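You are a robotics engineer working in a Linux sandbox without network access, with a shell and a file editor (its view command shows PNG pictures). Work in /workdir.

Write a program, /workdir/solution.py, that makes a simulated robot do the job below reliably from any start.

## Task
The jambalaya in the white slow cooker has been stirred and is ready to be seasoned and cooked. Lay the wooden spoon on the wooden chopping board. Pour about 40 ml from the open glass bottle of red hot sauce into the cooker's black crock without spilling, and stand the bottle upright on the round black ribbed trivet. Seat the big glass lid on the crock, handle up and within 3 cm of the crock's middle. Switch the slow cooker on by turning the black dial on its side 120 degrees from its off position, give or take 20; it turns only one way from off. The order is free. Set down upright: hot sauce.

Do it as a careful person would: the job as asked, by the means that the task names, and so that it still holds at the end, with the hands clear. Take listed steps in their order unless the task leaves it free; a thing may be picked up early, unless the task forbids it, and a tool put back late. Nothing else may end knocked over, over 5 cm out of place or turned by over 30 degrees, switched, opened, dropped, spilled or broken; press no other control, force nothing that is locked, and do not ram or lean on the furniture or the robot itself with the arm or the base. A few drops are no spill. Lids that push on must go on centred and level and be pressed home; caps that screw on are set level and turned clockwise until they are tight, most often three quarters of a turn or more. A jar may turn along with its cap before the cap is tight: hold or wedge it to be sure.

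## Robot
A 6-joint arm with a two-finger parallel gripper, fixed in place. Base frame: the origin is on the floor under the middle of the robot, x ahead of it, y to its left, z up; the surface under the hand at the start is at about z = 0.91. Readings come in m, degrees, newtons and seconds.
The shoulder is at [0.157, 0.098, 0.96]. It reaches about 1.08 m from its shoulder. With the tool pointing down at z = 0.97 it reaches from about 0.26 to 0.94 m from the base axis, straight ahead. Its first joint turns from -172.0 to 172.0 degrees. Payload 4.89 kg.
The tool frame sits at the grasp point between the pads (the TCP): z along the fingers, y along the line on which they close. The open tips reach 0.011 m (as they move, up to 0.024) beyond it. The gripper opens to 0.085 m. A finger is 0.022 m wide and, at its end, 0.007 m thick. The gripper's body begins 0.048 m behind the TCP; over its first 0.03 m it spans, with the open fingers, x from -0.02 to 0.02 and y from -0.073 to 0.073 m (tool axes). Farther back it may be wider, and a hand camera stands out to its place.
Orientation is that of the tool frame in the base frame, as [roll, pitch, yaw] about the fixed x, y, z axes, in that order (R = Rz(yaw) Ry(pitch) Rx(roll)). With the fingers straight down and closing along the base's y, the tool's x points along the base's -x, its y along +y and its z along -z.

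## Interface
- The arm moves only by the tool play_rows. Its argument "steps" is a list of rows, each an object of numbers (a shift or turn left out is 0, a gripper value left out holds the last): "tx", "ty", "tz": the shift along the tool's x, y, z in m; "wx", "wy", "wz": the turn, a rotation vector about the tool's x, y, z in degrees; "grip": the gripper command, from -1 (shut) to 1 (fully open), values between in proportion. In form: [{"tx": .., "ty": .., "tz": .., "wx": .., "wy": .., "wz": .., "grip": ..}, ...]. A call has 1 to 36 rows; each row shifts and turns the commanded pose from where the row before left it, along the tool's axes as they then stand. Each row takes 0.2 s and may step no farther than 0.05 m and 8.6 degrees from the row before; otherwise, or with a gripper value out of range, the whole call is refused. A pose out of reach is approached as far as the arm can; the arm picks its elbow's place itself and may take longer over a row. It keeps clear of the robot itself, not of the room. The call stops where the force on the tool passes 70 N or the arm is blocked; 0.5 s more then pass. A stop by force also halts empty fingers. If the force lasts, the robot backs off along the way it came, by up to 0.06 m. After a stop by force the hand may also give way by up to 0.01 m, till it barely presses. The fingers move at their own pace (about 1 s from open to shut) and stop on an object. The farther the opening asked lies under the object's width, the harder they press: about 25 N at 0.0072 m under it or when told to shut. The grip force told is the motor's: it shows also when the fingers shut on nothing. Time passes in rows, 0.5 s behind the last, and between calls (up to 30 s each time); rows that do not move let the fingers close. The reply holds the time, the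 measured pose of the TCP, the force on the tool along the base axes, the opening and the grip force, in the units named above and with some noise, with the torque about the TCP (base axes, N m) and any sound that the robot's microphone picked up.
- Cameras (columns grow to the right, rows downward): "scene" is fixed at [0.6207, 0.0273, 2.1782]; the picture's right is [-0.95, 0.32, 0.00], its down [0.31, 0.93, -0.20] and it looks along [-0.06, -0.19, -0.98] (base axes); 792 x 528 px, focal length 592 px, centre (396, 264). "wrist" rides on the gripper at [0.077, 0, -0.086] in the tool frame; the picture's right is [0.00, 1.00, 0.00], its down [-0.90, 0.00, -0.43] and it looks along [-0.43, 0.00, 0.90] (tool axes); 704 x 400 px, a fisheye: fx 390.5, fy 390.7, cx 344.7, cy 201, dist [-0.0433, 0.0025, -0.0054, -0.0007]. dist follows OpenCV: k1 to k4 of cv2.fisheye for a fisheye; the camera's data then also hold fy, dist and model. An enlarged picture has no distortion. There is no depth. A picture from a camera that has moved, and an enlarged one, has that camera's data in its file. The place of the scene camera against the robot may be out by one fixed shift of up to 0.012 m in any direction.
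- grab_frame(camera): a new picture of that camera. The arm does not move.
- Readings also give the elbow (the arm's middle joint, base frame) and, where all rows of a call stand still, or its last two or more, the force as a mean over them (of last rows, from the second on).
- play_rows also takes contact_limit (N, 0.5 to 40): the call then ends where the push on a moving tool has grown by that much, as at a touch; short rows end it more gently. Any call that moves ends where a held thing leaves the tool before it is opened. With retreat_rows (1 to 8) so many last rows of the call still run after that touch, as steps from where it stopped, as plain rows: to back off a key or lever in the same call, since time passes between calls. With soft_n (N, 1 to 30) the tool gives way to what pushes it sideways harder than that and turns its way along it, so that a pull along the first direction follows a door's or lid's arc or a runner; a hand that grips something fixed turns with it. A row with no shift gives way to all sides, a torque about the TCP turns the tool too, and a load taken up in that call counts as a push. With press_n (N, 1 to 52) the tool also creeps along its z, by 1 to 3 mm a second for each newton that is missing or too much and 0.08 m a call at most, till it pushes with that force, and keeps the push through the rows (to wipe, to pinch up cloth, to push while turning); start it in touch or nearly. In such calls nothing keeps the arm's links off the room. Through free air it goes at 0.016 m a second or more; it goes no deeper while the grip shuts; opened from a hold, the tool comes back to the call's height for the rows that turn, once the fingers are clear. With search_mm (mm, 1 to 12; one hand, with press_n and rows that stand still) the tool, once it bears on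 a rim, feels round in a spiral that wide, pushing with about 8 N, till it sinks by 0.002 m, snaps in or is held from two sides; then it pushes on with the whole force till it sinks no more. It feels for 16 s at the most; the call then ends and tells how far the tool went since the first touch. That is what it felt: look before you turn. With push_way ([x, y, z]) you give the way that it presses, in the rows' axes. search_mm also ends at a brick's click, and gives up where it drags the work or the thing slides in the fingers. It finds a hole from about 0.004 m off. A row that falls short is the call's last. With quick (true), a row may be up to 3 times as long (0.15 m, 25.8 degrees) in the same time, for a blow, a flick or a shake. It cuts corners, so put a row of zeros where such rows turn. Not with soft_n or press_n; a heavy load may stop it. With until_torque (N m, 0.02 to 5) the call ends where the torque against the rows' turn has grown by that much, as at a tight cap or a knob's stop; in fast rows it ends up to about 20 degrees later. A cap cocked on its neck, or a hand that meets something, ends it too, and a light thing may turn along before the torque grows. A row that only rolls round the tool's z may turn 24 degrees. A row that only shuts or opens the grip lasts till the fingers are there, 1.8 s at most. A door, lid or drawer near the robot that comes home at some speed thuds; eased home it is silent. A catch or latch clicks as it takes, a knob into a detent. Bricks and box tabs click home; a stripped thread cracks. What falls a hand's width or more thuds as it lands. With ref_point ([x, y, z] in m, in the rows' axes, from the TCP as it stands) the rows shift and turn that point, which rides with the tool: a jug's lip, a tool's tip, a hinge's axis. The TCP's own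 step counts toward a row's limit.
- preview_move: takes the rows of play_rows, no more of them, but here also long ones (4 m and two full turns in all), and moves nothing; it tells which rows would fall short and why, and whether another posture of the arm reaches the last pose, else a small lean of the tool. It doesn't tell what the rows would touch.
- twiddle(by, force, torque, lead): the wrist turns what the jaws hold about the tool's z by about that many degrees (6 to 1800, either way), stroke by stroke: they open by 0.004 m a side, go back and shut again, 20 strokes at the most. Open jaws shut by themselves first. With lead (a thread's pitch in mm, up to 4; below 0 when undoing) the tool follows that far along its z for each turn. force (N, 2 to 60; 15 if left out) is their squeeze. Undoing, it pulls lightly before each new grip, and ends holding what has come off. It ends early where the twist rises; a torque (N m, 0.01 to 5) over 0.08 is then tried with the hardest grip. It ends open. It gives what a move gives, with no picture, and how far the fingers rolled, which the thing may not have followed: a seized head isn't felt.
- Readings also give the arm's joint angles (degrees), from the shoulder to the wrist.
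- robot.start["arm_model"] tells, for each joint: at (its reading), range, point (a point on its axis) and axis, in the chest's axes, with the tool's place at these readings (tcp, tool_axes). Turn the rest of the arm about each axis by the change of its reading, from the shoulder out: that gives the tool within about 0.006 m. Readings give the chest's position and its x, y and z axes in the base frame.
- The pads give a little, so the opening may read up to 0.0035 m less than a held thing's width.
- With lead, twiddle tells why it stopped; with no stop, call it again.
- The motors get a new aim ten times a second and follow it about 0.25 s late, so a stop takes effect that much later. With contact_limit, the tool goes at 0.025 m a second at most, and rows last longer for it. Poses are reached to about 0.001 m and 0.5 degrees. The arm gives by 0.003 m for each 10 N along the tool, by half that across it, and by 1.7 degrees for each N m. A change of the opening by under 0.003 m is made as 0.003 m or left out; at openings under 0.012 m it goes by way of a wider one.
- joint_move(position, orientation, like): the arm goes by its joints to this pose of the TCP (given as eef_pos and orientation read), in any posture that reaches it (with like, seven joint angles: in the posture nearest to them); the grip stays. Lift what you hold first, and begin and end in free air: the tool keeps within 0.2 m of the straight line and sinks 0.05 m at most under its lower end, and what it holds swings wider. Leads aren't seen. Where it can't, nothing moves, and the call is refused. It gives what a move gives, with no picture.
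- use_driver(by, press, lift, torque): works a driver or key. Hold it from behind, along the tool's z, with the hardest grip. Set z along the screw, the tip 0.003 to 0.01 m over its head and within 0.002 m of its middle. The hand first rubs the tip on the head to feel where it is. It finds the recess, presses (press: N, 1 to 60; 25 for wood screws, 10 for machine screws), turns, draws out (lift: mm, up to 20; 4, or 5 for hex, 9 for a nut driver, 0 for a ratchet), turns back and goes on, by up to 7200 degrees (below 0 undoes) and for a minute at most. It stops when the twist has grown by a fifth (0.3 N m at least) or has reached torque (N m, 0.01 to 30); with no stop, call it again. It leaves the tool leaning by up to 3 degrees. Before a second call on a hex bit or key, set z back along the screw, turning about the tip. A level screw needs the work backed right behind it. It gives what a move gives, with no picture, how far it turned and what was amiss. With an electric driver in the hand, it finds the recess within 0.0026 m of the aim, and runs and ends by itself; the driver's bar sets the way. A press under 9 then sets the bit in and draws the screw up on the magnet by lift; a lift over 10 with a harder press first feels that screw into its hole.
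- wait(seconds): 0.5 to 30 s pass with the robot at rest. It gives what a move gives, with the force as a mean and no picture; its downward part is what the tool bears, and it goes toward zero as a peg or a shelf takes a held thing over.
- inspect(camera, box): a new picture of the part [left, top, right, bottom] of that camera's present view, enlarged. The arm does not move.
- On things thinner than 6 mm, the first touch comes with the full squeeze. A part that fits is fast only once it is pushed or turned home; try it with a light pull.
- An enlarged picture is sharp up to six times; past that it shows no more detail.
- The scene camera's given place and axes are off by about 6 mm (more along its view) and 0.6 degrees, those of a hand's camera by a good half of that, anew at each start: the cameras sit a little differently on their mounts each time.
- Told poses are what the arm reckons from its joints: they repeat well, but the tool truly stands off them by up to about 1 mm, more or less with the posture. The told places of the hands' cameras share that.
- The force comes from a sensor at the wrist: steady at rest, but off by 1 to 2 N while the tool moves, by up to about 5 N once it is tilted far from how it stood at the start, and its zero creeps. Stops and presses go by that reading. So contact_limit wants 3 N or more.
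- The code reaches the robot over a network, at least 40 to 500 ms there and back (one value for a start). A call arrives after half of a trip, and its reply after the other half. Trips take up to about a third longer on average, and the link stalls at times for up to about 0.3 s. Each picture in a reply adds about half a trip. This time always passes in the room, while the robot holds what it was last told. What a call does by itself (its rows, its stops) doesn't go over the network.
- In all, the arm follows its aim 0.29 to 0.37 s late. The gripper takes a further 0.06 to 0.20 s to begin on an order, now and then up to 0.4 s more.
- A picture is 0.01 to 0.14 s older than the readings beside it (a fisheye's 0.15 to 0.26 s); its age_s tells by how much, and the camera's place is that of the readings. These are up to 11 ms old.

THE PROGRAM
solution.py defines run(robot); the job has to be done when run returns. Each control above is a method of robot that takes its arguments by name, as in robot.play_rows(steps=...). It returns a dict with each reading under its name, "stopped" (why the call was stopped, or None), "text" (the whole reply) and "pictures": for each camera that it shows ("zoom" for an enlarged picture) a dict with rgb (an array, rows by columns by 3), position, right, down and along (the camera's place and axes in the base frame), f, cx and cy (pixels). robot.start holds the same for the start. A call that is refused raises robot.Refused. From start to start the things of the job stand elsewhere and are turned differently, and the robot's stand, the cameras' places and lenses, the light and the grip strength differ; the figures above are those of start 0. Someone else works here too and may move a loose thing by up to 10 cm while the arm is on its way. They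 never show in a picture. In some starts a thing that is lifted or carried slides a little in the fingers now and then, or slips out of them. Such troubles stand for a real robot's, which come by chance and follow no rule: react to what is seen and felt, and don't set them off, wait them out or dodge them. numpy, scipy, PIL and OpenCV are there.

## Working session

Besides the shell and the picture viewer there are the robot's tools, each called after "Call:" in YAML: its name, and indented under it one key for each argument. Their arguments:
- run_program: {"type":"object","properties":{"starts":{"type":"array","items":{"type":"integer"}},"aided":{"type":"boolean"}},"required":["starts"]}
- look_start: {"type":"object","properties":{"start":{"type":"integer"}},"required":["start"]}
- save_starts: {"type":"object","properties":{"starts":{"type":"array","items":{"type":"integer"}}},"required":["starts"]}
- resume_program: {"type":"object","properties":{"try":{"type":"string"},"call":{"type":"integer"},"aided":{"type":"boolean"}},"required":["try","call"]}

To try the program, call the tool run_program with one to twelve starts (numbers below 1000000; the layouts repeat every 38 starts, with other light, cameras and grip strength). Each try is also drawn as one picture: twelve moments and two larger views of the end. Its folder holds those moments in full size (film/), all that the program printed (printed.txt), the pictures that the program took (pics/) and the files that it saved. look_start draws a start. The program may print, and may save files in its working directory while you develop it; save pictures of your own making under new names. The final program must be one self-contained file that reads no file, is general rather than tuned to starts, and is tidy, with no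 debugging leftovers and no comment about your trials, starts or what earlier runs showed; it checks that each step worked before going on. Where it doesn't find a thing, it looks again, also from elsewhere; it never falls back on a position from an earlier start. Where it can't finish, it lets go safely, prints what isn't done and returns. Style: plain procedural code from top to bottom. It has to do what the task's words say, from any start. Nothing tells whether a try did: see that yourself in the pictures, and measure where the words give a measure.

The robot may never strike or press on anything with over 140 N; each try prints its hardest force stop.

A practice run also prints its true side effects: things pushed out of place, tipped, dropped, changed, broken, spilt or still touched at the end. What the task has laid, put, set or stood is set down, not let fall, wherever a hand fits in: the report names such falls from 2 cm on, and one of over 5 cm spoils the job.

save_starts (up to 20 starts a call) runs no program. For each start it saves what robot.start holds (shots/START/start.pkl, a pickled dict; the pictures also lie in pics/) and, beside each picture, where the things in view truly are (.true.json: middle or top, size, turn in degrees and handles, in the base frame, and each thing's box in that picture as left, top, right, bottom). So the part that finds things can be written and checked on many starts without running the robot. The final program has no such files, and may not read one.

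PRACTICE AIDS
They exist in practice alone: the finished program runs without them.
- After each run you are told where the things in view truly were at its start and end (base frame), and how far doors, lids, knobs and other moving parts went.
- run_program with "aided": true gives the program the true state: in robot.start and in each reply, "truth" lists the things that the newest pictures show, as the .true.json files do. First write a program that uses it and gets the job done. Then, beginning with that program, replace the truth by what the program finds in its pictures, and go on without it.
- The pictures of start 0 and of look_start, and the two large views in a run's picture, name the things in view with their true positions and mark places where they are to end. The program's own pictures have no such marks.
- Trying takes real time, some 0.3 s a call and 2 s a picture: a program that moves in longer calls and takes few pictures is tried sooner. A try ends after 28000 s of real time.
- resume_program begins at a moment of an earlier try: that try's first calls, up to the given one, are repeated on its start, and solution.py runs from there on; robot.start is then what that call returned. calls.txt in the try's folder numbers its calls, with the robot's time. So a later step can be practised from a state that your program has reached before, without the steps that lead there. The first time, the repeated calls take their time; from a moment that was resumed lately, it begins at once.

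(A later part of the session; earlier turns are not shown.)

```bash
cd /workdir && cat src/b_cam.py src/c_shapes.py
```

```text
# ---------------------------------------------------------------- pictures

def project(picture, points):
    """The pixel places of points in the base frame; NaN for points behind the camera."""
    offset = np.asarray(points) - picture["position"]
    x, y, z = offset @ picture["right"], offset @ picture["down"], offset @ picture["along"]
    scale = 1 / np.where(z > 0.01, z, np.nan)
    if picture.get("model") == "fisheye":
        radius = np.hypot(x, y) + 1e-9
        angle = np.arctan(radius * scale)
        scale = angle * np.polyval([*picture["dist"][::-1], 1], angle ** 2) / radius
    return np.stack([picture["cx"] + picture["f"] * x * scale - 0.5,
                     picture["cy"] + picture.get("fy", picture["f"]) * y * scale - 0.5], -1)


def robot_balls(job):
    """Balls that cover the robot as it stands, its fingers and what they hold."""
    (tcp, rotation), (elbow, wrist1, wrist2, wrist3, side, link) = arm_links(np.delete(job.now["joint angles"], 2))
    pad = job.now["opening"] / 2 + 0.007
    hand = [job.load, HAND_BALLS]
    for sign in (1, -1):
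        hand += [balls_along([0, sign * pad, 0.022 - 0.27 * pad], [0, sign * (pad + 0.004), -0.03], 0.0145, 8),
                 balls_along([0, sign * (pad + 0.008), -0.03], [0, sign * 0.055, -0.06], 0.019)]
    hand = np.vstack(hand)
    return np.vstack([np.column_stack([tcp + hand[:, :3] @ rotation.T, hand[:, 3]]),
                      [[0, 0, 0.74, 0.22]], balls_along(SHOULDER - 0.15 * UP, SHOULDER, 0.085),
                      balls_along(SHOULDER, SHOULDER + 0.15 * side, 0.08),
                      balls_along(SHOULDER + 0.138 * side, elbow + 0.138 * side, 0.06, 12),
                      balls_along(elbow + 0.15 * side, elbow, 0.075), balls_along(elbow, wrist1, 0.05, 12),
                      balls_along(wrist1 - 0.025 * side, wrist2, 0.052), balls_along(wrist2 - 0.025 * link, wrist3, 0.052),
                      balls_along(wrist3 - 0.025 * rotation[:, 2], tcp - 0.11 * rotation[:, 2], 0.05),
                      balls_along(MAST_FOOT, MAST_FOOT + 0.8 * UP, 0.04, 25),
                      balls_along(MAST_HEAD - 0.08 * heading(90), MAST_HEAD + 0.08 * heading(90), 0.09)])


def masked(picture, balls):
    """The picture with the given balls blanked out of its maps."""
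    hidden = np.zeros(picture["rgb"].shape[:2], np.uint8)
    distances = np.linalg.norm(balls[:, :3] - picture["position"], axis=1)
    for (u, v), distance, radius in zip(project(picture, balls[:, :3]), distances, balls[:, 3]):
        if distance > 1.3 * radius and abs(u) + abs(v) < 5000:
            cv2.circle(hidden, (int(u), int(v)), int(picture["f"] * np.arcsin(radius / distance)), 1, -1)
    return {**picture, "maps": {name: np.where(hidden, np.float32("nan"), values) for name, values in picture["maps"].items()}}


def with_maps(picture):
    """The picture with maps of how dark, wooden and red each pixel is beside the pale counter, from -1 to 1.
    The maps "shade" and "dim" are for great and slight differences of brightness between two places."""
    rgb = cv2.GaussianBlur(picture["rgb"].astype(np.float32), (0, 0), 0.7)
    palest = rgb.min(axis=2)
    low, high = np.percentile(palest, [70, 90])
    r, g, b = np.moveaxis(np.log((rgb + 4) / (np.median(rgb[(palest >= low) & (palest <= high)], axis=0) + 4)), 2, 0)
    light = (r + g + b) / 3
    maps = {"dark": cv2.morphologyEx((np.log(0.52) - light) / 0.45, cv2.MORPH_CLOSE, np.ones((5, 5))),
            "wood": np.minimum(np.minimum(g - b - 0.22, 0.45 + g - b - 1.2 * (r - g)) / 0.13, (r - np.log(0.3)) / 0.3),
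            "red": (r - g - np.maximum(g - b, 0) - 0.2) / 0.2}
    maps = {name: np.clip(values, -1, 1) for name, values in maps.items()}
    return {**picture, "maps": {**maps, "shade": -light / 0.4, "dim": -(r + g) / 0.16, "tint": r - (g + b) / 2}}


def sample(picture, name, points):
    """A map's values at points in the base frame; NaN where they cannot be seen."""
    u, v = np.moveaxis(np.nan_to_num(project(picture, points), nan=-9), -1, 0)
    return ndimage.map_coordinates(picture["maps"][name], [v, u], order=1, cval=np.nan)


# ---------------------------------------------------------------- what the things look like
# A shape is a list of terms (weight, map, inner, outer), with probe points in the thing's own axes.
# The map should be high at the inner points and low at the outer ones; either may be None.

def across(points, normals, gaps):
    """Pairs of probes on the two sides of an outline, at several gaps from it."""
    reach = np.reshape(gaps, (-1, 1, 1)) * np.broadcast_to(normals, np.shape(points))
    return (points - reach).reshape(-1, 3), (points + reach).reshape(-1, 3)


def arc(radius, height, count, middle=0, span=360):
    return radius * heading(middle + span * ((np.arange(count) + 0.5) / count - 0.5)) + height * UP


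def rim(radius, height, gaps, count=24, middle=0, span=360):
    return across(arc(radius, height, count, middle, span), arc(1, 0, count, middle, span), gaps)


def sides(stations, gaps):
    """Probes across the two sides of an outline that is given as rows of (x, half width, z)."""
    stations = np.asarray(stations, float)
    normals = np.repeat([[0, 1, 0], [0, -1, 0]], len(stations), axis=0)
    return across(np.vstack([stations, stations * [1, -1, 1]]), normals, gaps)


def ends(x, ys, z, gaps):
    """Probes across the two ends of an outline."""
    points = np.array([[sign * x, y, z] for sign in (1, -1) for y in ys])
    return across(points, np.sign(points) * [1, 0, 0], gaps)


def crock_shape():
    handles = np.vstack([arc(r, h, 3, a, 20) for a in (0, 180) for r, h in ((0.143, 0.195), (0.165, 0.135))])
    return [(0.7, "dark", *rim(CROCK_RADIUS, 0.193, [0.0015, 0.004, 0.009, 0.018, 0.035])),
            (0.1, "dark", arc(0.118, 0.195, 12), None), (0.05, "red", arc(0.06, 0.17, 12), None),
            (0.1, "dark", handles, None), (0.05, "red", None, arc(0.16, 0.193, 12))]


def spoon_shape(against):
    """The bowl lies toward +x."""
    x = np.linspace(-0.14, 0.14, 15)
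    half = np.interp(x, [-0.15, 0, 0.04, 0.07, 0.1, 0.12, 0.15], [0.0105, 0.0095, 0.0135, 0.025, 0.029, 0.0275, 0.013])
    spine = np.column_stack([x, 0 * x, 0 * x + 0.005])
    outline = spine + np.outer(half, [0, 1, 0])
    return [(0.45, against, *sides(outline, [0.002, 0.005, 0.009])),
            (0.25, against, np.vstack([spine, spine]), sides(outline, [0.016])[1]),
            (0.15, against, *ends(0.15, [-0.004, 0.004], 0.005, [0.003, 0.008, 0.016])), (0.15, "wood", spine, None)]


def board_shape():
    gaps, x = [0.006, 0.016, 0.03], np.linspace(-0.15, 0.15, 8)
    face = np.array([[a, b, BOARD_TOP] for a in x[::2] + 0.02 for b in (-0.07, 0, 0.07)])
    return [(0.45, "wood", *sides([[a, BOARD_WIDTH / 2 - 0.004, BOARD_TOP] for a in x], gaps)), (0.1, "wood", face, None),
            (0.45, "wood", *ends(BOARD_LENGTH / 2 - 0.004, np.linspace(-0.1, 0.1, 6), BOARD_TOP, gaps))]


def trivet_shape():
    face = np.vstack([arc(0.03, TRIVET_TOP, 5), arc(0.06, TRIVET_TOP, 11)])
    return [(0.85, "dark", *rim(TRIVET_RADIUS, 0.014, [0.003, 0.008, 0.016])), (0.1, "dark", face, None),
            (0.05, "red", None, face)]


def bottle_shape():
    """The camera stands toward +x. The label has white panels, but the foot and the label's top are red all round."""
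    gaps = [0.0015, 0.004, 0.008]
    wall = [[0, BOTTLE_RADIUS, h] for h in (0.005, 0.01, 0.014, 0.03, 0.045, 0.06, 0.075, 0.083)]
    body = np.vstack([arc(0.02, h, 3, 0, 120) for h in (0.008, 0.03, 0.055, 0.08)])
    return [(0.45, "red", *sides(wall, gaps)), (0.1, "red", body, None),
            (0.25, "red", *across(arc(0.02, 0.002, 7, 0, 120), arc(0.7, -0.7, 7, 0, 120), gaps)),
            (0.1, "red", arc(0.02, 0.07, 5, 0, 120), arc(0.008, 0.145, 5, 0, 120)),
            (0.1, "red", arc(0.0125, 0.163, 7, 0, 160), None)]


def lid_shape():
    """The dark plate under the handle, and the faint rim."""
    rim_points = arc(LID_RADIUS - 0.002, 0.004, 36)
    return [(0.6, "dark", *rim(0.034, 0.031, [0.002, 0.005, 0.011, 0.02], 16)),
            (0.15, "dim", rim_points, arc(LID_RADIUS + 0.01, 0.0, 36)),
            (0.15, "dim", rim_points, arc(LID_RADIUS - 0.012, 0.009, 36)),
            (0.1, "dark", None, np.vstack([arc(0.065, 0.025, 12), arc(0.09, 0.015, 12)]))]


def seated_lid_shape():
    """On the black crock, the lid's steel rim is a bright ring."""
    ring = arc(0.112, 0.006, 36)
    return [(0.25, "shade", arc(0.112 + gap, 0.006, 36), ring) for gap in (-0.011, -0.006, 0.006, 0.011)]


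def handle_shape():
    """The lid's handle is an arch that spans along x."""
    spokes = heading(np.linspace(15, 165, 25))[:, [0, 2, 1]]
    arch = 0.045 * UP + 0.026 * spokes
    return [(1.0, "dark", np.vstack([arch + 0.003 * way for way in (spokes, -spokes, heading(90), heading(-90))]), None)]


def dial_shape():
    """In the dial's axes: z points out of the cooker and x up. A dark display lies just below the dial."""
    return [(0.5, "dark", *rim(0.025, 0.003, [0.0007, 0.002, 0.005], 24, 0, 270)),
            (0.35, "shade", *rim(0.025, 0.003, [0.005, 0.012], 24, 0, 250)), (0.15, "dark", arc(0.012, 0.015, 10), None)]


def wet_foot_shape():
    """The end of the sauce in a tipped bottle, between the directions x and y."""
    return [(1.0, "red", *across(arc(0.0205, 0.004, 9, 40, 50), -UP, [0.0007, 0.002, 0.004, 0.008]))]


def fingers_shape():
    """The ends and inner edges of the open pads, in the tool's axes."""
    gaps, half = [0.0006, 0.0015, 0.003], FULL_OPENING / 2
    tips = [[x, sign * (half + y), 0.009] for sign in (1, -1)
            for x, y in ((0.011, 0.005), (0.011, 0.002), (0.007, 0), (0.002, 0), (-0.003, 0), (-0.008, 0))]
    edges = [[-0.011, sign * half, z] for sign in (1, -1) for z in np.linspace(-0.015, 0.006, 6)]
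    return [(0.5, "dark", *across(tips, [0, 0, 1], gaps)), (0.5, "dark", *across(edges, [-1, 0, 0], gaps))]


def shape_of(name, place):
    on_crock = place[2] > COUNTER + CROCK_TOP / 2
    if name == "spoon":
        return spoon_shape("wood" if on_crock else "dim")
    if name == "lid":
        return seated_lid_shape() if on_crock else lid_shape()
    return {"crock": crock_shape, "board": board_shape, "trivet": trivet_shape, "bottle": bottle_shape}[name]()


# ---------------------------------------------------------------- finding

def likeness(picture, shape, places, rotations):
    """For each pose, how much the picture looks like the shape there (up to 1), and the share in view."""
    total, seen = 0, 0
    for weight, name, inner, outer in shape:
        value = np.mean([sign * sample(picture, name, places[:, None] + points @ np.swapaxes(rotations, -1, -2))
                         for sign, points in ((1, inner), (-1, outer)) if points is not None], axis=0)
        total = total + weight * np.nan_to_num(np.clip(value, -1, 1)).mean(axis=1)
        seen = seen + weight * np.isfinite(value).mean(axis=1)
    return total / np.sqrt(np.maximum(seen, 0.01)), seen


def refine(picture, shape, pose, shifts, turns=(), spread=1):
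    """Shift and turn a pose till the shape fits best: first by up to spread of the given steps, then by ever less."""
    ways = np.array([[*shift, 0, 0, 0] for shift in shifts] + [[0, 0, 0, *spin] for spin in turns])
    size = 1.0
    for _ in range(25):
        steps = (np.indices([2 * spread + 1] * len(ways)).reshape(len(ways), -1).T + spread) % (2 * spread + 1) - spread
        moves = size * steps @ ways
        places, rotations = pose[0] + moves[:, :3], Rotation.from_rotvec(moves[:, 3:], degrees=True).as_matrix() @ pose[1]
        scores, seen = likeness(picture, shape, places, rotations)
        best, spread = scores.argmax(), 1
        pose = places[best], rotations[best]
        size *= 0.5 if best == 0 else 0.9
        if size < 0.05:
            break
    return SimpleNamespace(pose=pose, place=pose[0], score=scores[best], seen=seen[best])


def in_frame(picture, points, margin):
    size = np.array(picture["rgb"].shape[1::-1])
    return (np.abs(project(picture, points) / size - 0.5) < 0.5 + margin).all(axis=-1)


def search(picture, name, middle, reach, keep=3):
    """The best fits of an upright thing within reach of a place and at its height, best first."""
    step, yaws = {"crock": (0.025, range(0, 180, 30)), "spoon": (0.012, range(0, 360, 8)),
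                  "board": (0.035, range(0, 180, 20)), "trivet": (0.02, None), "bottle": (0.01, None),
                  "lid": (0.007, None)}[name]
    shape = shape_of(name, middle)
    places = np.mgrid[-reach:reach + step:step, -reach:reach + step:step, 0:1].reshape(3, -1).T
    places = middle + places[np.linalg.norm(places, axis=1) <= reach + step]
    places = places[(np.hypot(*(places - SHOULDER)[:, :2].T) > 0.2) & in_frame(picture, places, 0.1)]
    if not len(places):
        return []
    facing = angle_of((picture["position"] - places).T)
    turnings = [np.full(len(places), yaw) for yaw in yaws] if yaws else [facing]
    scores = np.array([likeness(picture, shape, places, turn(UP, turning))[0] for turning in turnings])
    fits = []
    for _ in range(keep):
        k, best = np.unravel_index(scores.argmax(), scores.shape)
        shifts = step / 2 * heading(facing[best] + np.array([0, 90]))
        turns = [UP * yaws.step / 2] if yaws else []
        fits.append(refine(picture, shape, standing(places[best], turnings[k][best]), shifts, turns))
        scores[:, np.linalg.norm(places - places[best], axis=1) < 0.05] = -9
    return sorted(fits, key=lambda fit: -fit.score)
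```

```bash
cd /workdir && cat src/d_look.py src/e_hand.py
```

```text
def handle_direction(picture, place):
    """Which way the handle of the lid spans, from the part of it that shows beyond its dark plate."""
    plate = place + np.vstack([arc(radius, 0.03, 30) for radius in (0.01, 0.02, 0.03)])
    picture = masked(picture, np.column_stack([plate, np.full(len(plate), 0.007)]))
    yaws = np.arange(0, 180, 2)
    scores, seen = likeness(picture, handle_shape(), np.tile(place, (len(yaws), 1)), turn(UP, yaws))
    return yaws[ndimage.gaussian_filter1d(scores * np.sqrt(seen), 2, mode="wrap").argmax()]


# ---------------------------------------------------------------- looking

def look(job, camera="wrist", box=None):
    """A new picture with its maps. Whenever the hand camera sees the open fingers, they tell how it sits on its mount."""
    pause(job)
    reply = job.robot.inspect(camera=camera, box=box) if box else job.robot.grab_frame(camera=camera)
    picture = with_maps(reply["pictures"]["zoom" if box else camera])
    if camera == "wrist":
        tool = tool_pose(job)
        if job.now["opening"] > FULL_OPENING - 0.001:
            fit = refine(picture, fingers_shape(), tool, 0.002 * tool[1].T, spread=5)
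            if fit.score > job.mount_score:
                job.mount, job.mount_score = tool[1].T @ (tool[0] - fit.place), fit.score
        picture["position"] = picture["position"] + tool[1] @ job.mount
    return picture


def scene_guesses(job, name, picture):
    """The places within the arm's reach where the scene camera sees the like of a thing, likeliest first."""
    hidden = [robot_balls(job)]
    if "crock" in job.things and name != "crock":
        hidden.append(balls_along(job.things["crock"][0] + 0.12 * UP, job.things["crock"][0] + 0.17 * UP, 0.15, 2))
    reach = 0.95 if name in ("crock", "board") else 0.82
    fits = search(masked(picture, np.vstack(hidden)), name, SHOULDER * [1, 1, 0] + COUNTER * UP, reach, keep=5)
    return [fit.pose for fit in fits if fit.score > 0.2]


def guesses(job, name):
    """Where to look for a thing: where it was, where the scene camera sees its like, and then all round."""
    if name in job.things:
        yield job.things[name]
    if name == "spoon":
        yield shifted(job.things["crock"], CROCK_TOP * UP)
    yield from scene_guesses(job, name, look(job, "scene"))
    for radius in (0.65, 0.38):
        for angle in (0, -35, -70, 35, 70):
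            yield standing(SHOULDER * [1, 1, 0] + COUNTER * UP + radius * heading(angle))


def viewpoint(job, name):
    """A pose, well above the counter, from which the hand camera sees a thing; beside whatever is held."""
    target = job.things[name][0] + UP * {"crock": CROCK_TOP, "bottle": 0.06, "lid": 0.04}.get(name, 0)
    steepest = {"bottle": 42, "lid": 42}.get(job.holding or name, 62)
    swings = sorted(range(-60, 121, 20), key=lambda swing: abs(swing - job.side))
    options = []
    for distance, slope, swing, aside in product(np.array([0.37, 0.32]) + 0.07 * (name == "board"), (steepest, steepest - 10),
                                                 swings, (0.6, -0.6) if job.holding else (0,)):
        dip = {None: slope + CAMERA_PITCH, "bottle": job.dip + 30}.get(job.holding, job.dip)
        eye = target - distance * pointing(bearing(target) + swing, slope) @ [0, aside, 1]
        rotation = pointing(bearing(target) + swing, dip)
        options.append([(eye - rotation @ CAMERA_PLACE, rotation)])
    return roomiest(job, options)[0]


def spot(job, name, picture):
    """Find a thing in a picture near where it is thought to be, and note where it is.
    Returns how far off that was, or None if it is not seen."""
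    place, rotation = job.things[name]
    fits = search(masked(picture, robot_balls(job)), name, place, 0.16)
    if not fits or fits[0].score < 0.42:
        return None
    off = apart(fits[0].place, place)
    if name == "lid":
        job.things[name] = fits[0].place, rotation
    elif name != "crock" or not job.holding or off > 0.015:  # An empty hand gets the better view of the crock.
        job.things[name] = fits[0].pose
    return off


def find(job, name):
    """Look till a thing is seen near the middle of the hand camera's picture. Returns that picture."""
    for guess in guesses(job, name):
        job.things[name] = guess
        for _ in range(3):
            try:
                pose = viewpoint(job, name)
            except Failed:
                break
            travel(job, pose)
            picture = look(job)
            off = spot(job, name, picture)
            if off is None:
                break
            if off < 0.05:
                return picture
    del job.things[name]
    raise Failed(f"the {name} was not found")


# ---------------------------------------------------------------- taking and putting

def load_of(name):
    """Balls that cover a thing, in its own axes."""
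    if name == "spoon":
        return np.vstack([balls_along([-0.14, 0, 0], [0.05, 0, 0], 0.016, 16), balls_along([0.07, 0, 0], [0.125, 0, 0], 0.033)])
    if name == "bottle":
        return np.vstack([balls_along(0.01 * UP, 0.11 * UP, 0.025, 11), balls_along(0.13 * UP, 0.175 * UP, 0.015)])
    return np.vstack([np.column_stack([arc(LID_RADIUS - 0.003, 0.004, 48), np.full(48, 0.007)]), [[0, 0, 0.036, 0.036]]])


def grasps(job, name):
    """The ways to grasp a thing, best first, each as the poses to look from, to come in from and to shut at."""
    place, rotation = job.things[name]
    direction = bearing(place) + wrap(angle_of(rotation[:, 0]) - bearing(place), 180)
    if name == "spoon":
        point = place + 0.02 * rotation[:, 0] + UP * (0.017 if place[2] > COUNTER + CROCK_TOP / 2 else 0.024)
        ways, back, up = [(direction, dip) for dip in (90, 80, 70)], 0.055, 0.14
    elif name == "bottle":
        point = place + 0.083 * UP
        ways, back, up = [(bearing(place) + swing, 30) for swing in (60, 50, 70, 40, 80, 90, 100, 30, 110, 120)], 0.12, 0.04
    else:
        point = place + 0.066 * UP
        ways, back, up = [(direction + flip, dip) for dip in (70, 80) for flip in (0, 180)], 0.04, 0.11
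    return [[(point - back * heading(way[0]) + up * UP, pointing(*way)),
             (point - 0.05 * pointing(*way)[:, 2], pointing(*way)), (point, pointing(*way))] for way in ways]


def take(job, name, least, most):
    """Find a thing, grasp it where it is between least and most wide, and lift it."""
    picture = find(job, name)
    place = job.things[name][0]
    if name == "lid" and place[2] < COUNTER + CROCK_TOP / 2:
        job.things[name] = standing(place, handle_direction(picture, place))
    how = dict(enough=0.025, without=[name, "crock"] if name == "spoon" else [name], tips=False)
    for _ in range(4):
        travel(job, roomiest(job, grasps(job, name), **how)[0])
        off = spot(job, name, look(job))
        if off is None or off < 0.02:
            break
    if off is None or off >= 0.02:
        raise Failed(f"the {name} is no longer there")
    above, near, grasp = roomiest(job, grasps(job, name), **how)
    travel(job, above)
    set_opening(job, FULL_OPENING if name == "bottle" else 0.06)
    if move(job, near, 0.015) or move(job, grasp, 0.005, contact_limit=6):
        raise Failed(f"the hand met something on its way to the {name}")
    set_opening(job, 0)
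    job.holding, job.width = name, job.now["opening"]
    job.grip, job.dip = compose(inverse(tool_pose(job)), job.things[name]), np.degrees(np.arccos(-grasp[1][2, 0]))
    balls = load_of(name)
    job.load = np.column_stack([job.grip[0] + balls[:, :3] @ job.grip[1].T, balls[:, 3]])
    if not least < job.width < most:
        raise Failed(f"the fingers did not close on the {name} as they should")
    if move(job, shifted(grasp, 0.08 * UP), 0.006):
        raise Failed(f"the {name} did not come up")


def holding_at(job, pose):
    """The tool's pose for what it holds to have this pose."""
    return compose(pose, inverse(job.grip))


def facing(job, place, direction):
    """The upright pose of the held thing at a place, with the tool pointing along a compass direction."""
    return standing(place, direction + 90 - angle_of(job.grip[1][1]))


def lower(job):
    """Lower the held thing toward its place. Returns whether something came to bear it."""
    goal = shifted(holding_at(job, job.things[job.holding]), -0.008 * UP)
    return bool(move(job, goal, 0.004, contact_limit=10 if job.holding == "lid" else 5))


def let_go(job):
    """Open the fingers and draw back from between things."""
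    set_opening(job, FULL_OPENING if job.holding in ("bottle", None) else 0.055)
    job.holding, job.load = None, np.zeros((0, 4))
    tool = tool_pose(job)
    move(job, shifted(tool, -0.09 * tool[1][:, 2]), 0.012)
    set_opening(job, FULL_OPENING)


def put(job, places):
    """Set the held thing down in the first of some poses for which the arm has room."""
    name, origin = job.holding, job.things[job.holding]
    options = [[shifted(holding_at(job, pose), 0.06 * UP), holding_at(job, pose)] for pose in places]
    above, goal = roomiest(job, options, enough=0.025, tips=False)
    travel(job, above)
    job.things[name] = compose(goal, job.grip)
    if not lower(job) or tool_pose(job)[0][2] > goal[0][2] + 0.03:
        job.things[name] = origin
        raise Failed(f"the {name} did not come to rest where it should")
    let_go(job)


def put_back(job):
    """After a mishap, set down what is still held, where it came from or was about to go, and clear the hand."""
    for _ in range(3):
        try:
            if job.holding and job.now["opening"] > 0.005:
                goal = holding_at(job, job.things[job.holding])
                if apart(goal[0], tool_pose(job)[0]) > 0.015:
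                    travel(job, shifted(goal, 0.08 * UP))
                lower(job)
            break
        except Failed as trouble:
            print(trouble)
    if job.holding or tool_pose(job)[0][2] < COUNTER + 0.2 or job.now["opening"] < FULL_OPENING - 0.005:
        let_go(job)
```

```bash
cd /workdir && cat src/f_pour.py src/g_dial.py src/h_steps.py
```

```text
# ---------------------------------------------------------------- the sauce

def volume(tilt, level):
    """The sauce in the tipped bottle when its surface is at this level above the middle of the foot."""
    h, t = np.linspace(BOTTLE_BORE[0, 0], BOTTLE_HEIGHT, 360), np.radians(tilt)
    r = np.interp(h, *BOTTLE_BORE.T)
    y = np.clip((level - h * np.cos(t)) / np.sin(t) / r, -1, 1)
    return 1e6 * (h[-1] - h[0]) * (r * r * (np.pi - np.arccos(y) + y * np.sqrt(1 - y * y))).mean()


def tilt_for(amount, height, below):
    """The tilt at which so much sauce reaches a point at a height in the bottle, so far below its axis."""
    tilts = np.arange(60, 97, 0.1)
    levels = height * np.cos(np.radians(tilts)) - below * np.sin(np.radians(tilts))
    return tilts[np.abs([volume(tilt, level) - amount for tilt, level in zip(tilts, levels)]).argmin()]


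def sauce_left(job):
    """How much sauce the tipped bottle holds, from where the bare glass above its label turns from red to clear.
    None if no such edge shows."""
    picture = look(job, box=[145, 0, 545, 400])
    place, rotation = compose(tool_pose(job), job.grip)
    toward = rotation.T @ (picture["position"] - place)
    x, y = rotation @ heading(angle_of(toward)), rotation @ heading(angle_of(toward) + 90)
    foot = np.column_stack([x, -np.sign(y[2]) * y, rotation[:, 2]])
    place = refine(picture, wet_foot_shape(), (place, foot), [0.002 * rotation[:, 2]], spread=8).place
    eye = rotation.T @ (picture["position"] - place)
    wall = np.vstack([arc(np.interp(h, *BOTTLE_BORE.T), h, 120, angle_of(eye), 110) for h in np.linspace(0.095, 0.103, 5)])
    rays = wall[:, None] + (wall - eye)[:, None] * np.linspace(0, 0.5, 100)[:, None]
    inside = np.hypot(rays[..., 0], rays[..., 1]) < np.interp(rays[..., 2], *BOTTLE_BORE.T) + 1e-6
    lowest = np.where(inside, rays @ rotation[2], np.inf).min(axis=1)
    tint = sample(picture, "tint", place + wall @ rotation.T).clip(0, 0.6)
    levels = np.arange(lowest.min() + 0.0015, lowest.max() - 0.0015, 0.00005)
    offsets = (levels[:, None] - lowest[np.isfinite(tint)]) / 0.001
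    weights = offsets * np.exp(-offsets ** 2 / 2)
    under, over = (w @ tint[np.isfinite(tint)] / (w.sum(axis=1) + 1e-9) for w in (weights.clip(0), (-weights).clip(0)))
    edge = (under - over).argmax()
    if under[edge] - over[edge] < 0.2:
        return None
    return volume(np.degrees(np.arccos(rotation[2, 2])), levels[edge])


def pouring(job, direction, tilt):
    """The tool's pose with the bottle's mouth over the crock and the bottle tipped about a compass direction."""
    rotation = turn(heading(direction), tilt) @ facing(job, UP, direction - 5)[1]
    height = CROCK_TOP + 0.09 + 0.2 * max(np.cos(np.radians(tilt)), 0) ** 1.5
    mouth = job.things["crock"][0] + 0.02 * heading(direction + 90) + height * UP
    return holding_at(job, (mouth - BOTTLE_HEIGHT * rotation[:, 2], rotation))


def tip(job, direction, tilt):
    now = np.degrees(np.arccos(np.clip(compose(tool_pose(job), job.grip)[1][2, 2], -1, 1)))
    if follow(job, [pouring(job, direction, t) for t in np.linspace(now, tilt, int(abs(tilt - now) / 3) + 2)[1:]]):
        raise Failed("the bottle could not be tipped")


def gauge(job, direction, expected):
    """Measure the sauce, with the bottle tipped so that it stays short of the neck."""
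    for amount in (expected, expected - 15, expected - 30, expected - 45, expected - 60):
        tip(job, direction, tilt_for(amount, BOTTLE_BORE[2, 0], 0.014))
        pause(job, 1.5)
        left = sauce_left(job)
        if left:
            return left
    raise Failed("the sauce's level cannot be seen")


def pour(job):
    """Pour in rounds, each a little steeper, and measure what is left in the bottle after each."""
    find(job, "crock")
    directions = bearing(job.things["crock"][0]) + np.array([65, 60, 70, 55, 75, 50, 80, 85, 90])
    options = [[pouring(job, direction, tilt) for tilt in (0, 30, 60, 80, 96)] for direction in directions]
    chosen = roomiest(job, options, enough=0.02)
    direction = next(direction for direction, poses in zip(directions, options) if poses is chosen)
    travel(job, chosen[0])
    try:
        left = gauge(job, direction, gauge(job, direction, 145))
        # The thick sauce stops running while it still stands a little above the lip.
        kept = left - (DOSE - job.poured) - 10
        for _ in range(10):
            tip(job, direction, tilt_for(kept, *BOTTLE_BORE[-1]))
            pause(job, 6)
            before, left = left, gauge(job, direction, left - (DOSE - job.poured))
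            job.poured += before - left
            if job.poured > DOSE - 3:
                return
            kept -= 0.8 * (DOSE - job.poured)
        raise Failed("too little sauce comes out")
    finally:
        tip(job, direction, 0)


# ---------------------------------------------------------------- the dial

def dial_at(job, angle):
    """The pose of a dial on the cooker's side at this compass angle: z points out and x up."""
    return job.things["crock"][0] + DIAL_HEIGHT * UP + COOKER_RADIUS * heading(angle), axes(heading(angle), UP)


def spot_dial(job, picture):
    """The dial's pose, if it shows on the side of the cooker that faces the camera."""
    middle = job.things["crock"][0]
    dials = [dial_at(job, angle_of(picture["position"] - middle) + angle) for angle in np.arange(-60, 60, 1.5)]
    scores = likeness(picture, dial_shape(), *map(np.array, zip(*dials)))[0]
    dial = dials[scores.argmax()]
    fit = refine(picture, dial_shape(), dial, 0.002 * dial[1].T[:2], spread=2)
    return (fit.place, axes((fit.place - middle) * [1, 1, 0], UP)) if fit.score > 0.55 else None


def find_dial(job):
    """Look round the cooker till the dial shows."""
    find(job, "crock")
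    middle = job.things["crock"][0]
    for side in (125, 180, 235, 105):
        target, options = dial_at(job, bearing(middle) + side)[0], []
        for distance, slope in ((0.3, 40), (0.27, 40), (0.3, 50), (0.25, 50)):
            for swing in (0, 15, -15, 30, -30):
                direction = bearing(middle) + side + 180 + swing
                rotation = pointing(direction, slope + CAMERA_PITCH)
                options.append([(target - distance * pointing(direction, slope)[:, 2] - rotation @ CAMERA_PLACE, rotation)])
        try:
            pose = roomiest(job, options)[0]
        except Failed:
            continue
        travel(job, pose)
        dial = spot_dial(job, masked(look(job), robot_balls(job)))
        if dial:
            return dial
    raise Failed("the dial was not found")


def pointer_angle(picture, dial):
    """Where the dial's white pointer stands, clockwise from straight up."""
    angles = np.arange(0, 360, 2)
    line = np.stack([arc(radius, 0.0185 - 0.2 * radius, len(angles), 179, 360) for radius in np.linspace(0.007, 0.018, 8)])
    shade = np.sort(sample(picture, "shade", dial[0] + line @ dial[1].T), axis=0)[3:].mean(axis=0)
    shade = ndimage.gaussian_filter1d(shade, 2, mode="wrap")
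    if not np.median(shade) - shade.min() > 1.5:
        raise Failed("the dial's pointer cannot be seen")
    return -angles[shade.argmin()]


def on_dial(dial, dip, angle):
    """The tool's pose with its pads on the dial's sides, coming from above by dip, and turned clockwise by angle."""
    out, t = dial[1][:, 2], np.radians(dip)
    rotation = turn(-out, angle) @ pointing(angle_of(-out), dip)
    slant = rotation[:, 2] - out * (rotation[:, 2] @ out)
    return dial[0] + out * (0.0205 * np.cos(t) + 0.011 * np.sin(t) + 0.002) - 0.014 * slant, rotation


def dial_reach(job, dial):
    """The dip and the first angle for strokes of 30 degrees that leave the arm the most room, and a pose to look from."""
    ways = [(dip, first) for dip in (25, 30) for first in (-10, -20, 0, 10, 20)]
    options = [[on_dial(dial, dip, first + angle) for angle in (0, 15, 30)] for dip, first in ways]
    options = [[shifted(poses[0], 0.02 * UP - 0.06 * poses[0][1][:, 2])] + poses for poses in options]
    chosen = roomiest(job, options, enough=0.02, tips=False)
    return *next(way for way, poses in zip(ways, options) if poses is chosen), chosen[0]


def read_dial(job, dial):
    """Look at the dial from close by. Returns its pose and its pointer's angle."""
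    travel(job, dial_reach(job, dial)[2])
    picture = look(job)
    dial = spot_dial(job, picture)
    if not dial:
        raise Failed("the dial does not show from close by")
    return (np.append(dial[0][:2], COUNTER + DIAL_HEIGHT), dial[1]), pointer_angle(picture, dial)


def turn_dial(job, dial, by):
    """Turn the dial clockwise in short strokes, since the counter leaves the hand little room to roll."""
    dip, first, _ = dial_reach(job, dial)
    strokes = int(np.ceil(abs(by) / 31))
    angles = first + 15 + np.linspace(-0.5, 0.5, 11) * by / strokes
    stroke = [on_dial(dial, dip, angle) for angle in angles]
    set_opening(job, 0.06)
    stop = move(job, shifted(stroke[0], 0.025 * dial[1][:, 2]), 0.01) or move(job, stroke[0], 0.005, contact_limit=8)
    for count in range(strokes):
        if stop:
            break
        set_opening(job, 0)
        stop = abs(job.now["opening"] - 2 * DIAL_RADIUS) > 0.005 or follow(job, stroke[1:])
        set_opening(job, 0.06)
        if not stop and count + 1 < strokes:
            stop = follow(job, stroke[-3::-2])
    move(job, shifted(tool_pose(job), 0.03 * dial[1][:, 2]), 0.01)
    set_opening(job, FULL_OPENING)
    if stop:
        raise Failed("the fingers did not sit well on the dial")


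# ---------------------------------------------------------------- the job

def lies_on(job, name, support, within):
    """Look whether a thing is within some distance of the middle of its support."""
    picture = find(job, support if name == "lid" else name)
    seen = spot(job, name if name == "lid" else support, picture) is not None
    return seen and apart(job.things[name][0], job.things[support][0]) < within


def lay_spoon(job):
    find(job, "crock")
    job.things.setdefault("spoon", shifted(job.things["crock"], CROCK_TOP * UP))
    if job.things["spoon"][0][2] > COUNTER + CROCK_TOP / 2 or not lies_on(job, "spoon", "board", 0.05):
        take(job, "spoon", 0.016, 0.034)
        find(job, "board")
        place, rotation = job.things["board"]
        direction = bearing(place) + wrap(angle_of(rotation[:, 0]) - bearing(place), 180)
        put(job, [facing(job, place + BOARD_TOP * UP, direction + flip) for flip in (0, 180)])
        if not lies_on(job, "spoon", "board", 0.05):
            raise Failed("the spoon is not well on the board")


def season(job):
    if job.poured < DOSE - 3 or not lies_on(job, "bottle", "trivet", 0.04):
        take(job, "bottle", 0.042, 0.048)
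        if job.poured < DOSE - 3:
            pour(job)
        find(job, "trivet")
        place = job.things["trivet"][0] + TRIVET_TOP * UP
        put(job, [facing(job, place, bearing(place) + swing) for swing in (60, 50, 70, 40, 80, 90, 100, 30, 110, 120)])
        if not lies_on(job, "bottle", "trivet", 0.04):
            raise Failed("the bottle does not stand well on the trivet")


def cover(job):
    if "lid" not in job.things or job.things["lid"][0][2] < COUNTER + CROCK_TOP / 2 or not lies_on(job, "lid", "crock", 0.012):
        take(job, "lid", 0.009, 0.02)
        find(job, "crock")
        place = job.things["crock"][0] + LID_SEAT * UP
        put(job, [facing(job, place, bearing(place) + swing) for swing in (0, 15, -15, 30)])
        if not lies_on(job, "lid", "crock", 0.012):
            raise Failed("the lid is not seated")


def switch_on(job):
    dial = find_dial(job)
    for _ in range(4):
        dial, angle = read_dial(job, dial)
        if job.dial_off is None:
            job.dial_off = angle
        missing = wrap(job.dial_off + DIAL_TURN - angle)
        if abs(missing) < 8:
            return travel(job, viewpoint(job, "crock"))
        turn_dial(job, dial, missing)
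    raise Failed("the dial does not follow")


def run(robot):
    job = SimpleNamespace(robot=robot, now=robot.start, things={}, side=0, mount=np.zeros(3), mount_score=0.5,
                          holding=None, grip=None, dip=0, width=0, load=np.zeros((0, 4)), poured=0.0, dial_off=None)
    scene = with_maps(robot.start["pictures"]["scene"])
    for name in ("crock", "board", "trivet", "bottle", "lid"):
        for pose in scene_guesses(job, name, scene)[:1]:
            job.things[name] = pose
    steps = [(lay_spoon, "spoon on the board"), (season, "sauce poured and bottle on the trivet"),
             (cover, "lid on the crock"), (switch_on, "cooker switched on")]
    for index, (step, _) in enumerate(steps):
        for job.side in (0, 40, -40, 20):
            try:
                step(job)
                break
            except (Failed, robot.Refused) as trouble:
                print(trouble)
                put_back(job)
        else:
            print(f"Not done: {'; '.join(aim for _, aim in steps[index:])} ({job.poured:.0f} ml poured).")
            return
    print(f"Done, with {job.poured:.0f} ml poured.")
```

```bash
cd /workdir && cat dev/spy.py dev/fake.py dev/mk.sh dev/lib.py dev/t_fail.py dev/showlog.py
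```

```text
# ---------------------------------------------------------------- development only: logging against the truth
import pickle,sys,traceback
np.set_printoptions(suppress=True,linewidth=200,precision=3)
NAMES={'stoneware crock':'crock','bamboo spoon':'spoon','chopping board':'board','hot sauce bottle':'bottle','trivet':'trivet','glass lid':'lid','heat dial':'dial'}
def _stack():
    f=sys._getframe(); out=[]; job=None; name=''
    while f:
        if 'job' in f.f_locals and f.f_code.co_name not in('_stack','w','<genexpr>','<listcomp>'):
            job=f.f_locals['job']; out.append(f.f_code.co_name)
            if not name and f.f_code.co_name in('find','take'): name=f.f_locals['name']
        f=f.f_back
    return [o for o in out if o not in('look','pause','follow','move','run')],name,job
class Spy:
    def __init__(s,robot):
        s.robot=robot; s.Refused=robot.Refused; s.start=robot.start; s.T={}; s.calls=[]; s.pics=[]; s.n=0; s.last={}; s.now=robot.start
        s.take('start',robot.start)
    def take(s,name,r):
        for t in r.get('truth',[]) or []:
            if t['name'] in NAMES: s.T[NAMES[t['name']]]={**s.T.get(NAMES[t['name']],{}),**t}
        if 'eef_pos' in r: s.now=r
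        stack,thing,job=_stack(); where='<'.join(stack)
        tag=(stack[0] if stack else 'start')+'_'+thing+('+'+job.holding if job and job.holding else '')
        now={k:v for k,v in s.now.items() if k not in('pictures','truth','arm_model','text')}
        s.calls.append((s.n,name+' '+where,now,dict(s.T)))
        st=job and {k:pickle.loads(pickle.dumps(v)) for k,v in vars(job).items() if k not in('robot','now')}
        for cam,c in (r.get('pictures') or {}).items(): s.pics.append((tag+':'+cam,c,dict(s.T),now,s.n,st))
        tcp=np.array(now['eef_pos']); R=Rotation.from_euler('xyz',now['orientation'],degrees=True).as_matrix()
        for k,t in s.T.items():
            if k=='dial': continue
            p=np.array(t['top'] if k in('board','trivet') else t['centre']); rel=R.T@(p-tcp); held=bool(job and job.holding==k and now['gripper_force']>5)
            if k in s.last:
                p0,rel0,held0,t0,tcp0=s.last[k]
                if held and held0:
                    if np.linalg.norm(rel-rel0)>0.0035: print(f'   !! call {s.n} t={now["time_s"]} {where} {k} SLID in hand',(rel-rel0).round(4),'tilt',t.get('tilt'),'foot',t.get('foot_top_z'))
                elif np.linalg.norm(p-p0)>0.0035 and not (held and not held0) and not (held0 and np.linalg.norm(p-p0)<0.009): print(f'   !! call {s.n} t={now["time_s"]} {name} {where} {k} MOVED',p0,'->',p,'yaw',t0['yaw'],t['yaw'],'tilt',t.get('tilt'),'held',held0,held,'tcp',tcp0,tcp,'dist %.3f %.3f'%(np.linalg.norm(tcp0-p0),np.linalg.norm(tcp-p0)))
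            s.last[k]=(p,rel,held,t,tcp)
        if r.get('heard'): print(f'   .. call {s.n} heard',r['heard'])
        if r.get('stopped'): print(f'   .. call {s.n} {where} tcp',tcp,r['stopped'][:70],now['ft_force'],now['opening'])
        s.n+=1
    def __getattr__(s,name):
        f=getattr(s.robot,name)
        def g(**kw):
            r=f(**kw); s.take(name,r); return r
        return g
    def save(s):
        pickle.dump(s.pics,open('log.pkl','wb')); pickle.dump(s.calls,open('calls.pkl','wb'))
def _watch(fn,after):
    f=globals()[fn]
    def w(*a,**k):
        r=f(*a,**k); after(r,*a); return r
    globals()[fn]=w
_fits=[None]
_watch('search',lambda r,*a:_fits.__setitem__(0,r))
def _spot(r,job,name,picture):
    t=job.robot.T.get(name); f=_fits[0]; s=f'{job.robot.n} spot {name} (hold {job.holding}) off {r if r is None else round(r,3)} '+(' '.join('%.2f'%x.score for x in f))+(' seen %.2f'%f[0].seen if f else '')
    if t and f:
        e=(f[0].place-np.array(t.get('centre',t.get('top'))))[:2]; d=unit((f[0].place-picture['position'])[:2])
        s+=' err along %.1f side %.1f'%(e@d*1e3,(d[0]*e[1]-d[1]*e[0])*1e3)+(' yaw %.1f'%wrap(angle_of(f[0].pose[1][:,0])-t['yaw'],360 if name=='spoon' else 180) if name in('spoon','board','crock') else '')
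    print(s)
_watch('spot',_spot)
_watch('handle_direction',lambda r,*a:print('   handle',r,'true',SPY.T.get('lid',{}).get('yaw',np.nan)%180))
_watch('sauce_left',lambda r,job:print(f'{job.robot.n} sauce',r and round(r,1),'tilt %.1f'%np.degrees(np.arccos(compose(tool_pose(job),job.grip)[1][2,2])),'true tilt',SPY.T.get('bottle',{}).get('tilt')))
_watch('tip',lambda r,job,d,t:print('      tip %.1f'%t))
_watch('pointer_angle',lambda r,*a:print('   pointer',wrap(r+90),'true',SPY.T.get('dial',{}).get('now')))
_watch('dial_reach',lambda r,job,d:print('      dial reach',r[:2]))
_watch('take',lambda r,job,n,*a:print(f'{job.robot.n} took {n} width',job.width,'force',job.now['gripper_force'],'mount',job.mount*1e3,'%.2f'%job.mount_score))
_watch('put',lambda r,job,p:print(f'{job.robot.n} put t=',job.now['time_s']))
_run=run
def run(robot):
    global SPY
    SPY=Spy(robot)
    try: _run(SPY)
    finally: SPY.save()
"""Kinematic dry run of the whole program over all layouts, with perception replaced by the truth."""
from lib import *
import lib,traceback
class Fake:
    class Refused(Exception): pass
    def __init__(s,r,T):
        s.start=r; s.pose=tool_pose(SimpleNamespace(now=r)); s.open=0.085; s.T=T; s.rows=0; s.calls=0; s.minroom=(9,''); s.job=None; s.q=joints_for(s.pose); s.log=[]
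    def reply(s,stop=None):
        return {'eef_pos':list(s.pose[0]),'orientation':list(Rotation.from_matrix(s.pose[1]).as_euler('xyz',degrees=True)),'opening':s.open,'stopped':stop,'joint angles':np.insert(s.q,2,0)}
    def wait(s,seconds): return s.reply()
    def play_rows(s,steps,contact_limit=None):
        s.calls+=1; f=sys._getframe(); names=[]
        while f: names.append(f.f_code.co_name); f=f.f_back
        for row in steps:
            s.rows+=1
            if 'grip' in row:
                s.open=(row['grip']+1)/2*0.085
                if row['grip']==-1: s.open={'lay_spoon':0.0256,'season':0.0445,'cover':0.0124,'switch_on':0.045}[[n for n in names if n in('lay_spoon','season','cover','switch_on')][0]]
            t=np.array([row.get(k,0) for k in('tx','ty','tz')]); w=np.array([row.get(k,0) for k in('wx','wy','wz')])
            assert np.linalg.norm(t)<=0.05 and np.linalg.norm(w)<=8.6
            s.pose=compose(s.pose,(t,Rotation.from_rotvec(w,degrees=True).as_matrix()))
            q=joints_for(s.pose)
            if q is None: print('    UNREACHABLE in',names[1:6]); return s.reply('unreachable')
            if abs(q-s.q).max()>30: print('    JUMP in',names[1:6],s.q,q)
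            s.q=q
            if s.job:
                room=clearance(s.job,q,tips='travel' in names or 'tip' in names)
                if room<s.minroom[0]: s.minroom=(room,'<'.join(n for n in names[2:6]),q.round())
            if 'lower' in names and s.pose[0][2]<holding_at(s.job,s.job.things[s.job.holding])[0][2]+0.0001: return s.reply('touch')
        return s.reply()
def fspot(job,name,picture):
    R=job.robot; R.job=job; p,y=R.T[name]; place=job.things[name][0]
    if abs(place[2]-p[2])>0.005: return 0.0
    off=apart(p,place)
    if off>0.17: return None
    job.things[name]=standing(p,y); return off
V=[0]
def fsauce(job):
    return V[0]
def ftip(job,d,t):
    _tip(job,d,t); V[0]=min(V[0],volume(max(t,1),0.183*np.cos(np.radians(t))-0.008*np.sin(np.radians(t)))+10) if t>60 else V[0]
A=[0]
def fturn(job,dial,by): _turn(job,dial,by); A[0]+=by
_tip,_turn=lib.tip,lib.turn_dial
lib.tip=ftip; lib.turn_dial=fturn; lib.sauce_left=fsauce; lib.spot=fspot
lib.look=lambda job,*a,**k:{}; lib.with_maps=lambda p:p; lib.masked=lambda p,b:p
lib.scene_guesses=lambda job,name,pic:[standing(*job.robot.T[name])]
lib.handle_direction=lambda pic,place:CUR['lid'][1]
def fdial(job,pic):
    d=dial_at(job,CUR['crock'][1]-90); eye=compose(tool_pose(job),(CAMERA_PLACE,np.eye(3)))[0]
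    a=wrap(angle_of(eye-job.things['crock'][0])-angle_of(d[1][:,2]))
    if abs(a)>50: print('    dial seen at',a)
    return d if abs(a)<60 else None
lib.spot_dial=fdial; lib.pointer_angle=lambda p,d:A[0]-90
if __name__=='__main__':
    shift=float(sys.argv[1]); rng=np.random.default_rng(int(sys.argv[2]))
    for s,r,T in starts([int(x) for x in sys.argv[3:]] or range(38)):
        if 'board' not in T: T['board']=(T['crock'][0]+[-0.3,-0.39,0],-93)
        note=''
        if shift:
            RAD={'bottle':0.03,'trivet':0.09,'lid':0.115,'board':0.16,'crock':0.16}
            k=rng.choice(['bottle','trivet','lid','board'])
            for _ in range(100):
                p=T[k][0]+heading(rng.uniform(0,360))*shift
                edge=(turn(UP,161-T['crock'][1])@(p-T['crock'][0]))[0]
                if all(apart(p,T[o][0])>RAD[k]+RAD[o] for o in RAD if o!=k) and edge>-0.46+0.5*RAD[k]: T[k]=(p,T[k][1]); note=f'{k} at {p[:2].round(2)}'; break
        CUR=T; V[0]=rng.uniform(80,140); A[0]=0; R=Fake(r,T); t=time.time(); print(s,note,end=' ')
        try: run(R)
        except Exception: traceback.print_exc(limit=-3)
        print('      rows',R.rows,'room %.3f'%R.minroom[0],R.minroom[1:],'%.1fs'%(time.time()-t))
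#!/bin/sh
# mk.sh [dev]
cd /workdir; cat src/[a-y]_*.py > solution.py
[ "$1" = dev ] && cat dev/spy.py >> solution.py
python -c "import ast;ast.parse(open('solution.py').read())"; wc solution.py
import sys,pickle,glob,os,time
sys.path.insert(0,'/workdir/dev')
import data
G={}
for f in sorted(glob.glob('/workdir/src/[a-y]_*.py')): exec(compile(open(f).read(),f,'exec'),globals())
def mkjob(now,st=None):
    j=SimpleNamespace(now=now,things={},holding=None,load=np.zeros((0,4)),covered=False)
    if st: vars(j).update(st)
    return j
def truth(T):
    out={}
    for k,t in T.items():
        if k=='dial': out[k]=(np.array(t['centre']),angle_of(-np.array(t['axis']))); continue
        p=np.array(t.get('centre',t.get('top')),float); p[2]=t['foot_top_z'][0] if k in('spoon','bottle','lid') else 0.91
        out[k]=(p,t['yaw'])
    return out
def starts(rng=range(40)):
    for s in rng:
        r,D=data.start(s)
        yield s,r,truth({k:D[n] for k,n in data.NAMES.items() if n in D})
def logs(pattern,tags):
    for d in sorted(sum([glob.glob('/workdir/'+g) for g in pattern.split(',')],[])):
        if not os.path.exists(d+'/log.pkl'): continue
        for i,(tag,c,T,now,n,st) in enumerate(pickle.load(open(d+'/log.pkl','rb'))):
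            if any(tag.startswith(t) for t in tags): yield f'{d.split("/")[-1]}/{i}:{tag}',c,truth(T),mkjob(now,st),T
def sheet(ims,cols,path='/workdir/view/a.png',W=None):
    if W: ims=[cv2.resize(i,(W,int(W*i.shape[0]/i.shape[1])),interpolation=cv2.INTER_AREA) for i in ims]
    H=max(i.shape[0] for i in ims);W=max(i.shape[1] for i in ims)
    ims=[cv2.copyMakeBorder(i,0,H-i.shape[0],0,W-i.shape[1],cv2.BORDER_CONSTANT) for i in ims]
    while len(ims)%cols: ims.append(ims[0]*0)
    cv2.imwrite(path,np.vstack([np.hstack(ims[i:i+cols]) for i in range(0,len(ims),cols)]))
def label(im,t):
    im=np.ascontiguousarray(im); cv2.putText(im,str(t),(4,22),0,0.7,(0,255,255),2); return im
def mapim(v):
    v=v['maps']
    im=np.dstack([(v['dark']+1)*100,(v['wood']+1)*127,(v['red']+1)*127]); im[np.isnan(im)]=90; return im.astype(np.uint8)

np.set_printoptions(suppress=True,linewidth=200,precision=3)
def prep(job,c,load=True): return masked(with_maps(c),robot_balls(job))
def crock_balls(p): return np.array([[*(p+UP*h),0.14] for h in (0.13,0.17)])

def calib(c,job):
    t=tool_pose(job); f=refine(with_maps(c),fingers_shape(),t,t[1].T*0.002,spread=5); return t[1].T@(t[0]-f.place),f.score
CAL={}
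def calibrated(n,c,job):
    d=n.split('/')[0]
    if d not in CAL: CAL[d]=max([calib(cc,j) for _,cc,_,j,_ in logs('runs/'+d,['']) if cc.get('model')=='fisheye' and j.now['opening']>0.084][:6],key=lambda x:x[1])[0]
    return {**c,'position':c['position']+tool_pose(job)[1]@CAL[d]} if np.linalg.norm(c['position']-tool_pose(job)[0])<0.2 else c
import sys
import fake
from fake import *
_travel=lib.travel
def tr(job,goal):
    f=sys._getframe(1); n=[]
    while f and f.f_code.co_name!='run': n.append(f.f_code.co_name+(':'+f.f_locals['name'] if isinstance(f.f_locals.get('name'),str) else '')); f=f.f_back
    s=tool_pose(job); q=joints_for(goal)
    job.robot.minroom=(9,''); r0=job.robot.rows
    try: _travel(job,goal); res='ok'
    except Failed as e: res='FAIL'; raise
    finally: print('  %-44s'%'<'.join(n),job.holding,res,'r %.2f z %.2f'%(apart(goal[0],SHOULDER),goal[0][2]-COUNTER),q.round(),'room %.3f'%clearance(job,q),'way %.3f'%job.robot.minroom[0],job.robot.rows-r0)
lib.travel=tr
for s,r,T in starts([int(x) for x in sys.argv[1:]]):
    print(s,{k:v[0][:2] for k,v in T.items()}); fake.CUR=T; V[0]=120; A[0]=0; run(Fake(r,T))
import sys,pickle,cv2,numpy as np,glob
d=sorted(glob.glob(sys.argv[1]))[-1]; cols=int(sys.argv[2]); W=int(sys.argv[3]); sel=sys.argv[4:] 
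log=pickle.load(open(d+'/log.pkl','rb')); ims=[]
for i,(tag,c,*_) in enumerate(log):
    if sel and not any(s==str(i) or (not s.isdigit() and tag.startswith(s)) for s in sel): continue
    im=c['rgb'][...,::-1].copy(); s=min(W/im.shape[1],W*0.8/im.shape[0]) ; im=cv2.resize(im,None,fx=s,fy=s,interpolation=cv2.INTER_AREA)
    cv2.putText(im,f'{i} {tag}',(4,16),0,0.5,(0,255,255),1); ims.append(im)
R=[]
for i in range(0,len(ims),cols):
    row=ims[i:i+cols]; H=max(x.shape[0] for x in row)
    row=np.hstack([cv2.copyMakeBorder(x,0,H-x.shape[0],0,2,0) for x in row]); R.append(row)
Wm=max(r.shape[1] for r in R)
cv2.imwrite('view/a.png',np.vstack([cv2.copyMakeBorder(r,0,0,0,Wm-r.shape[1],0) for r in R]))
```

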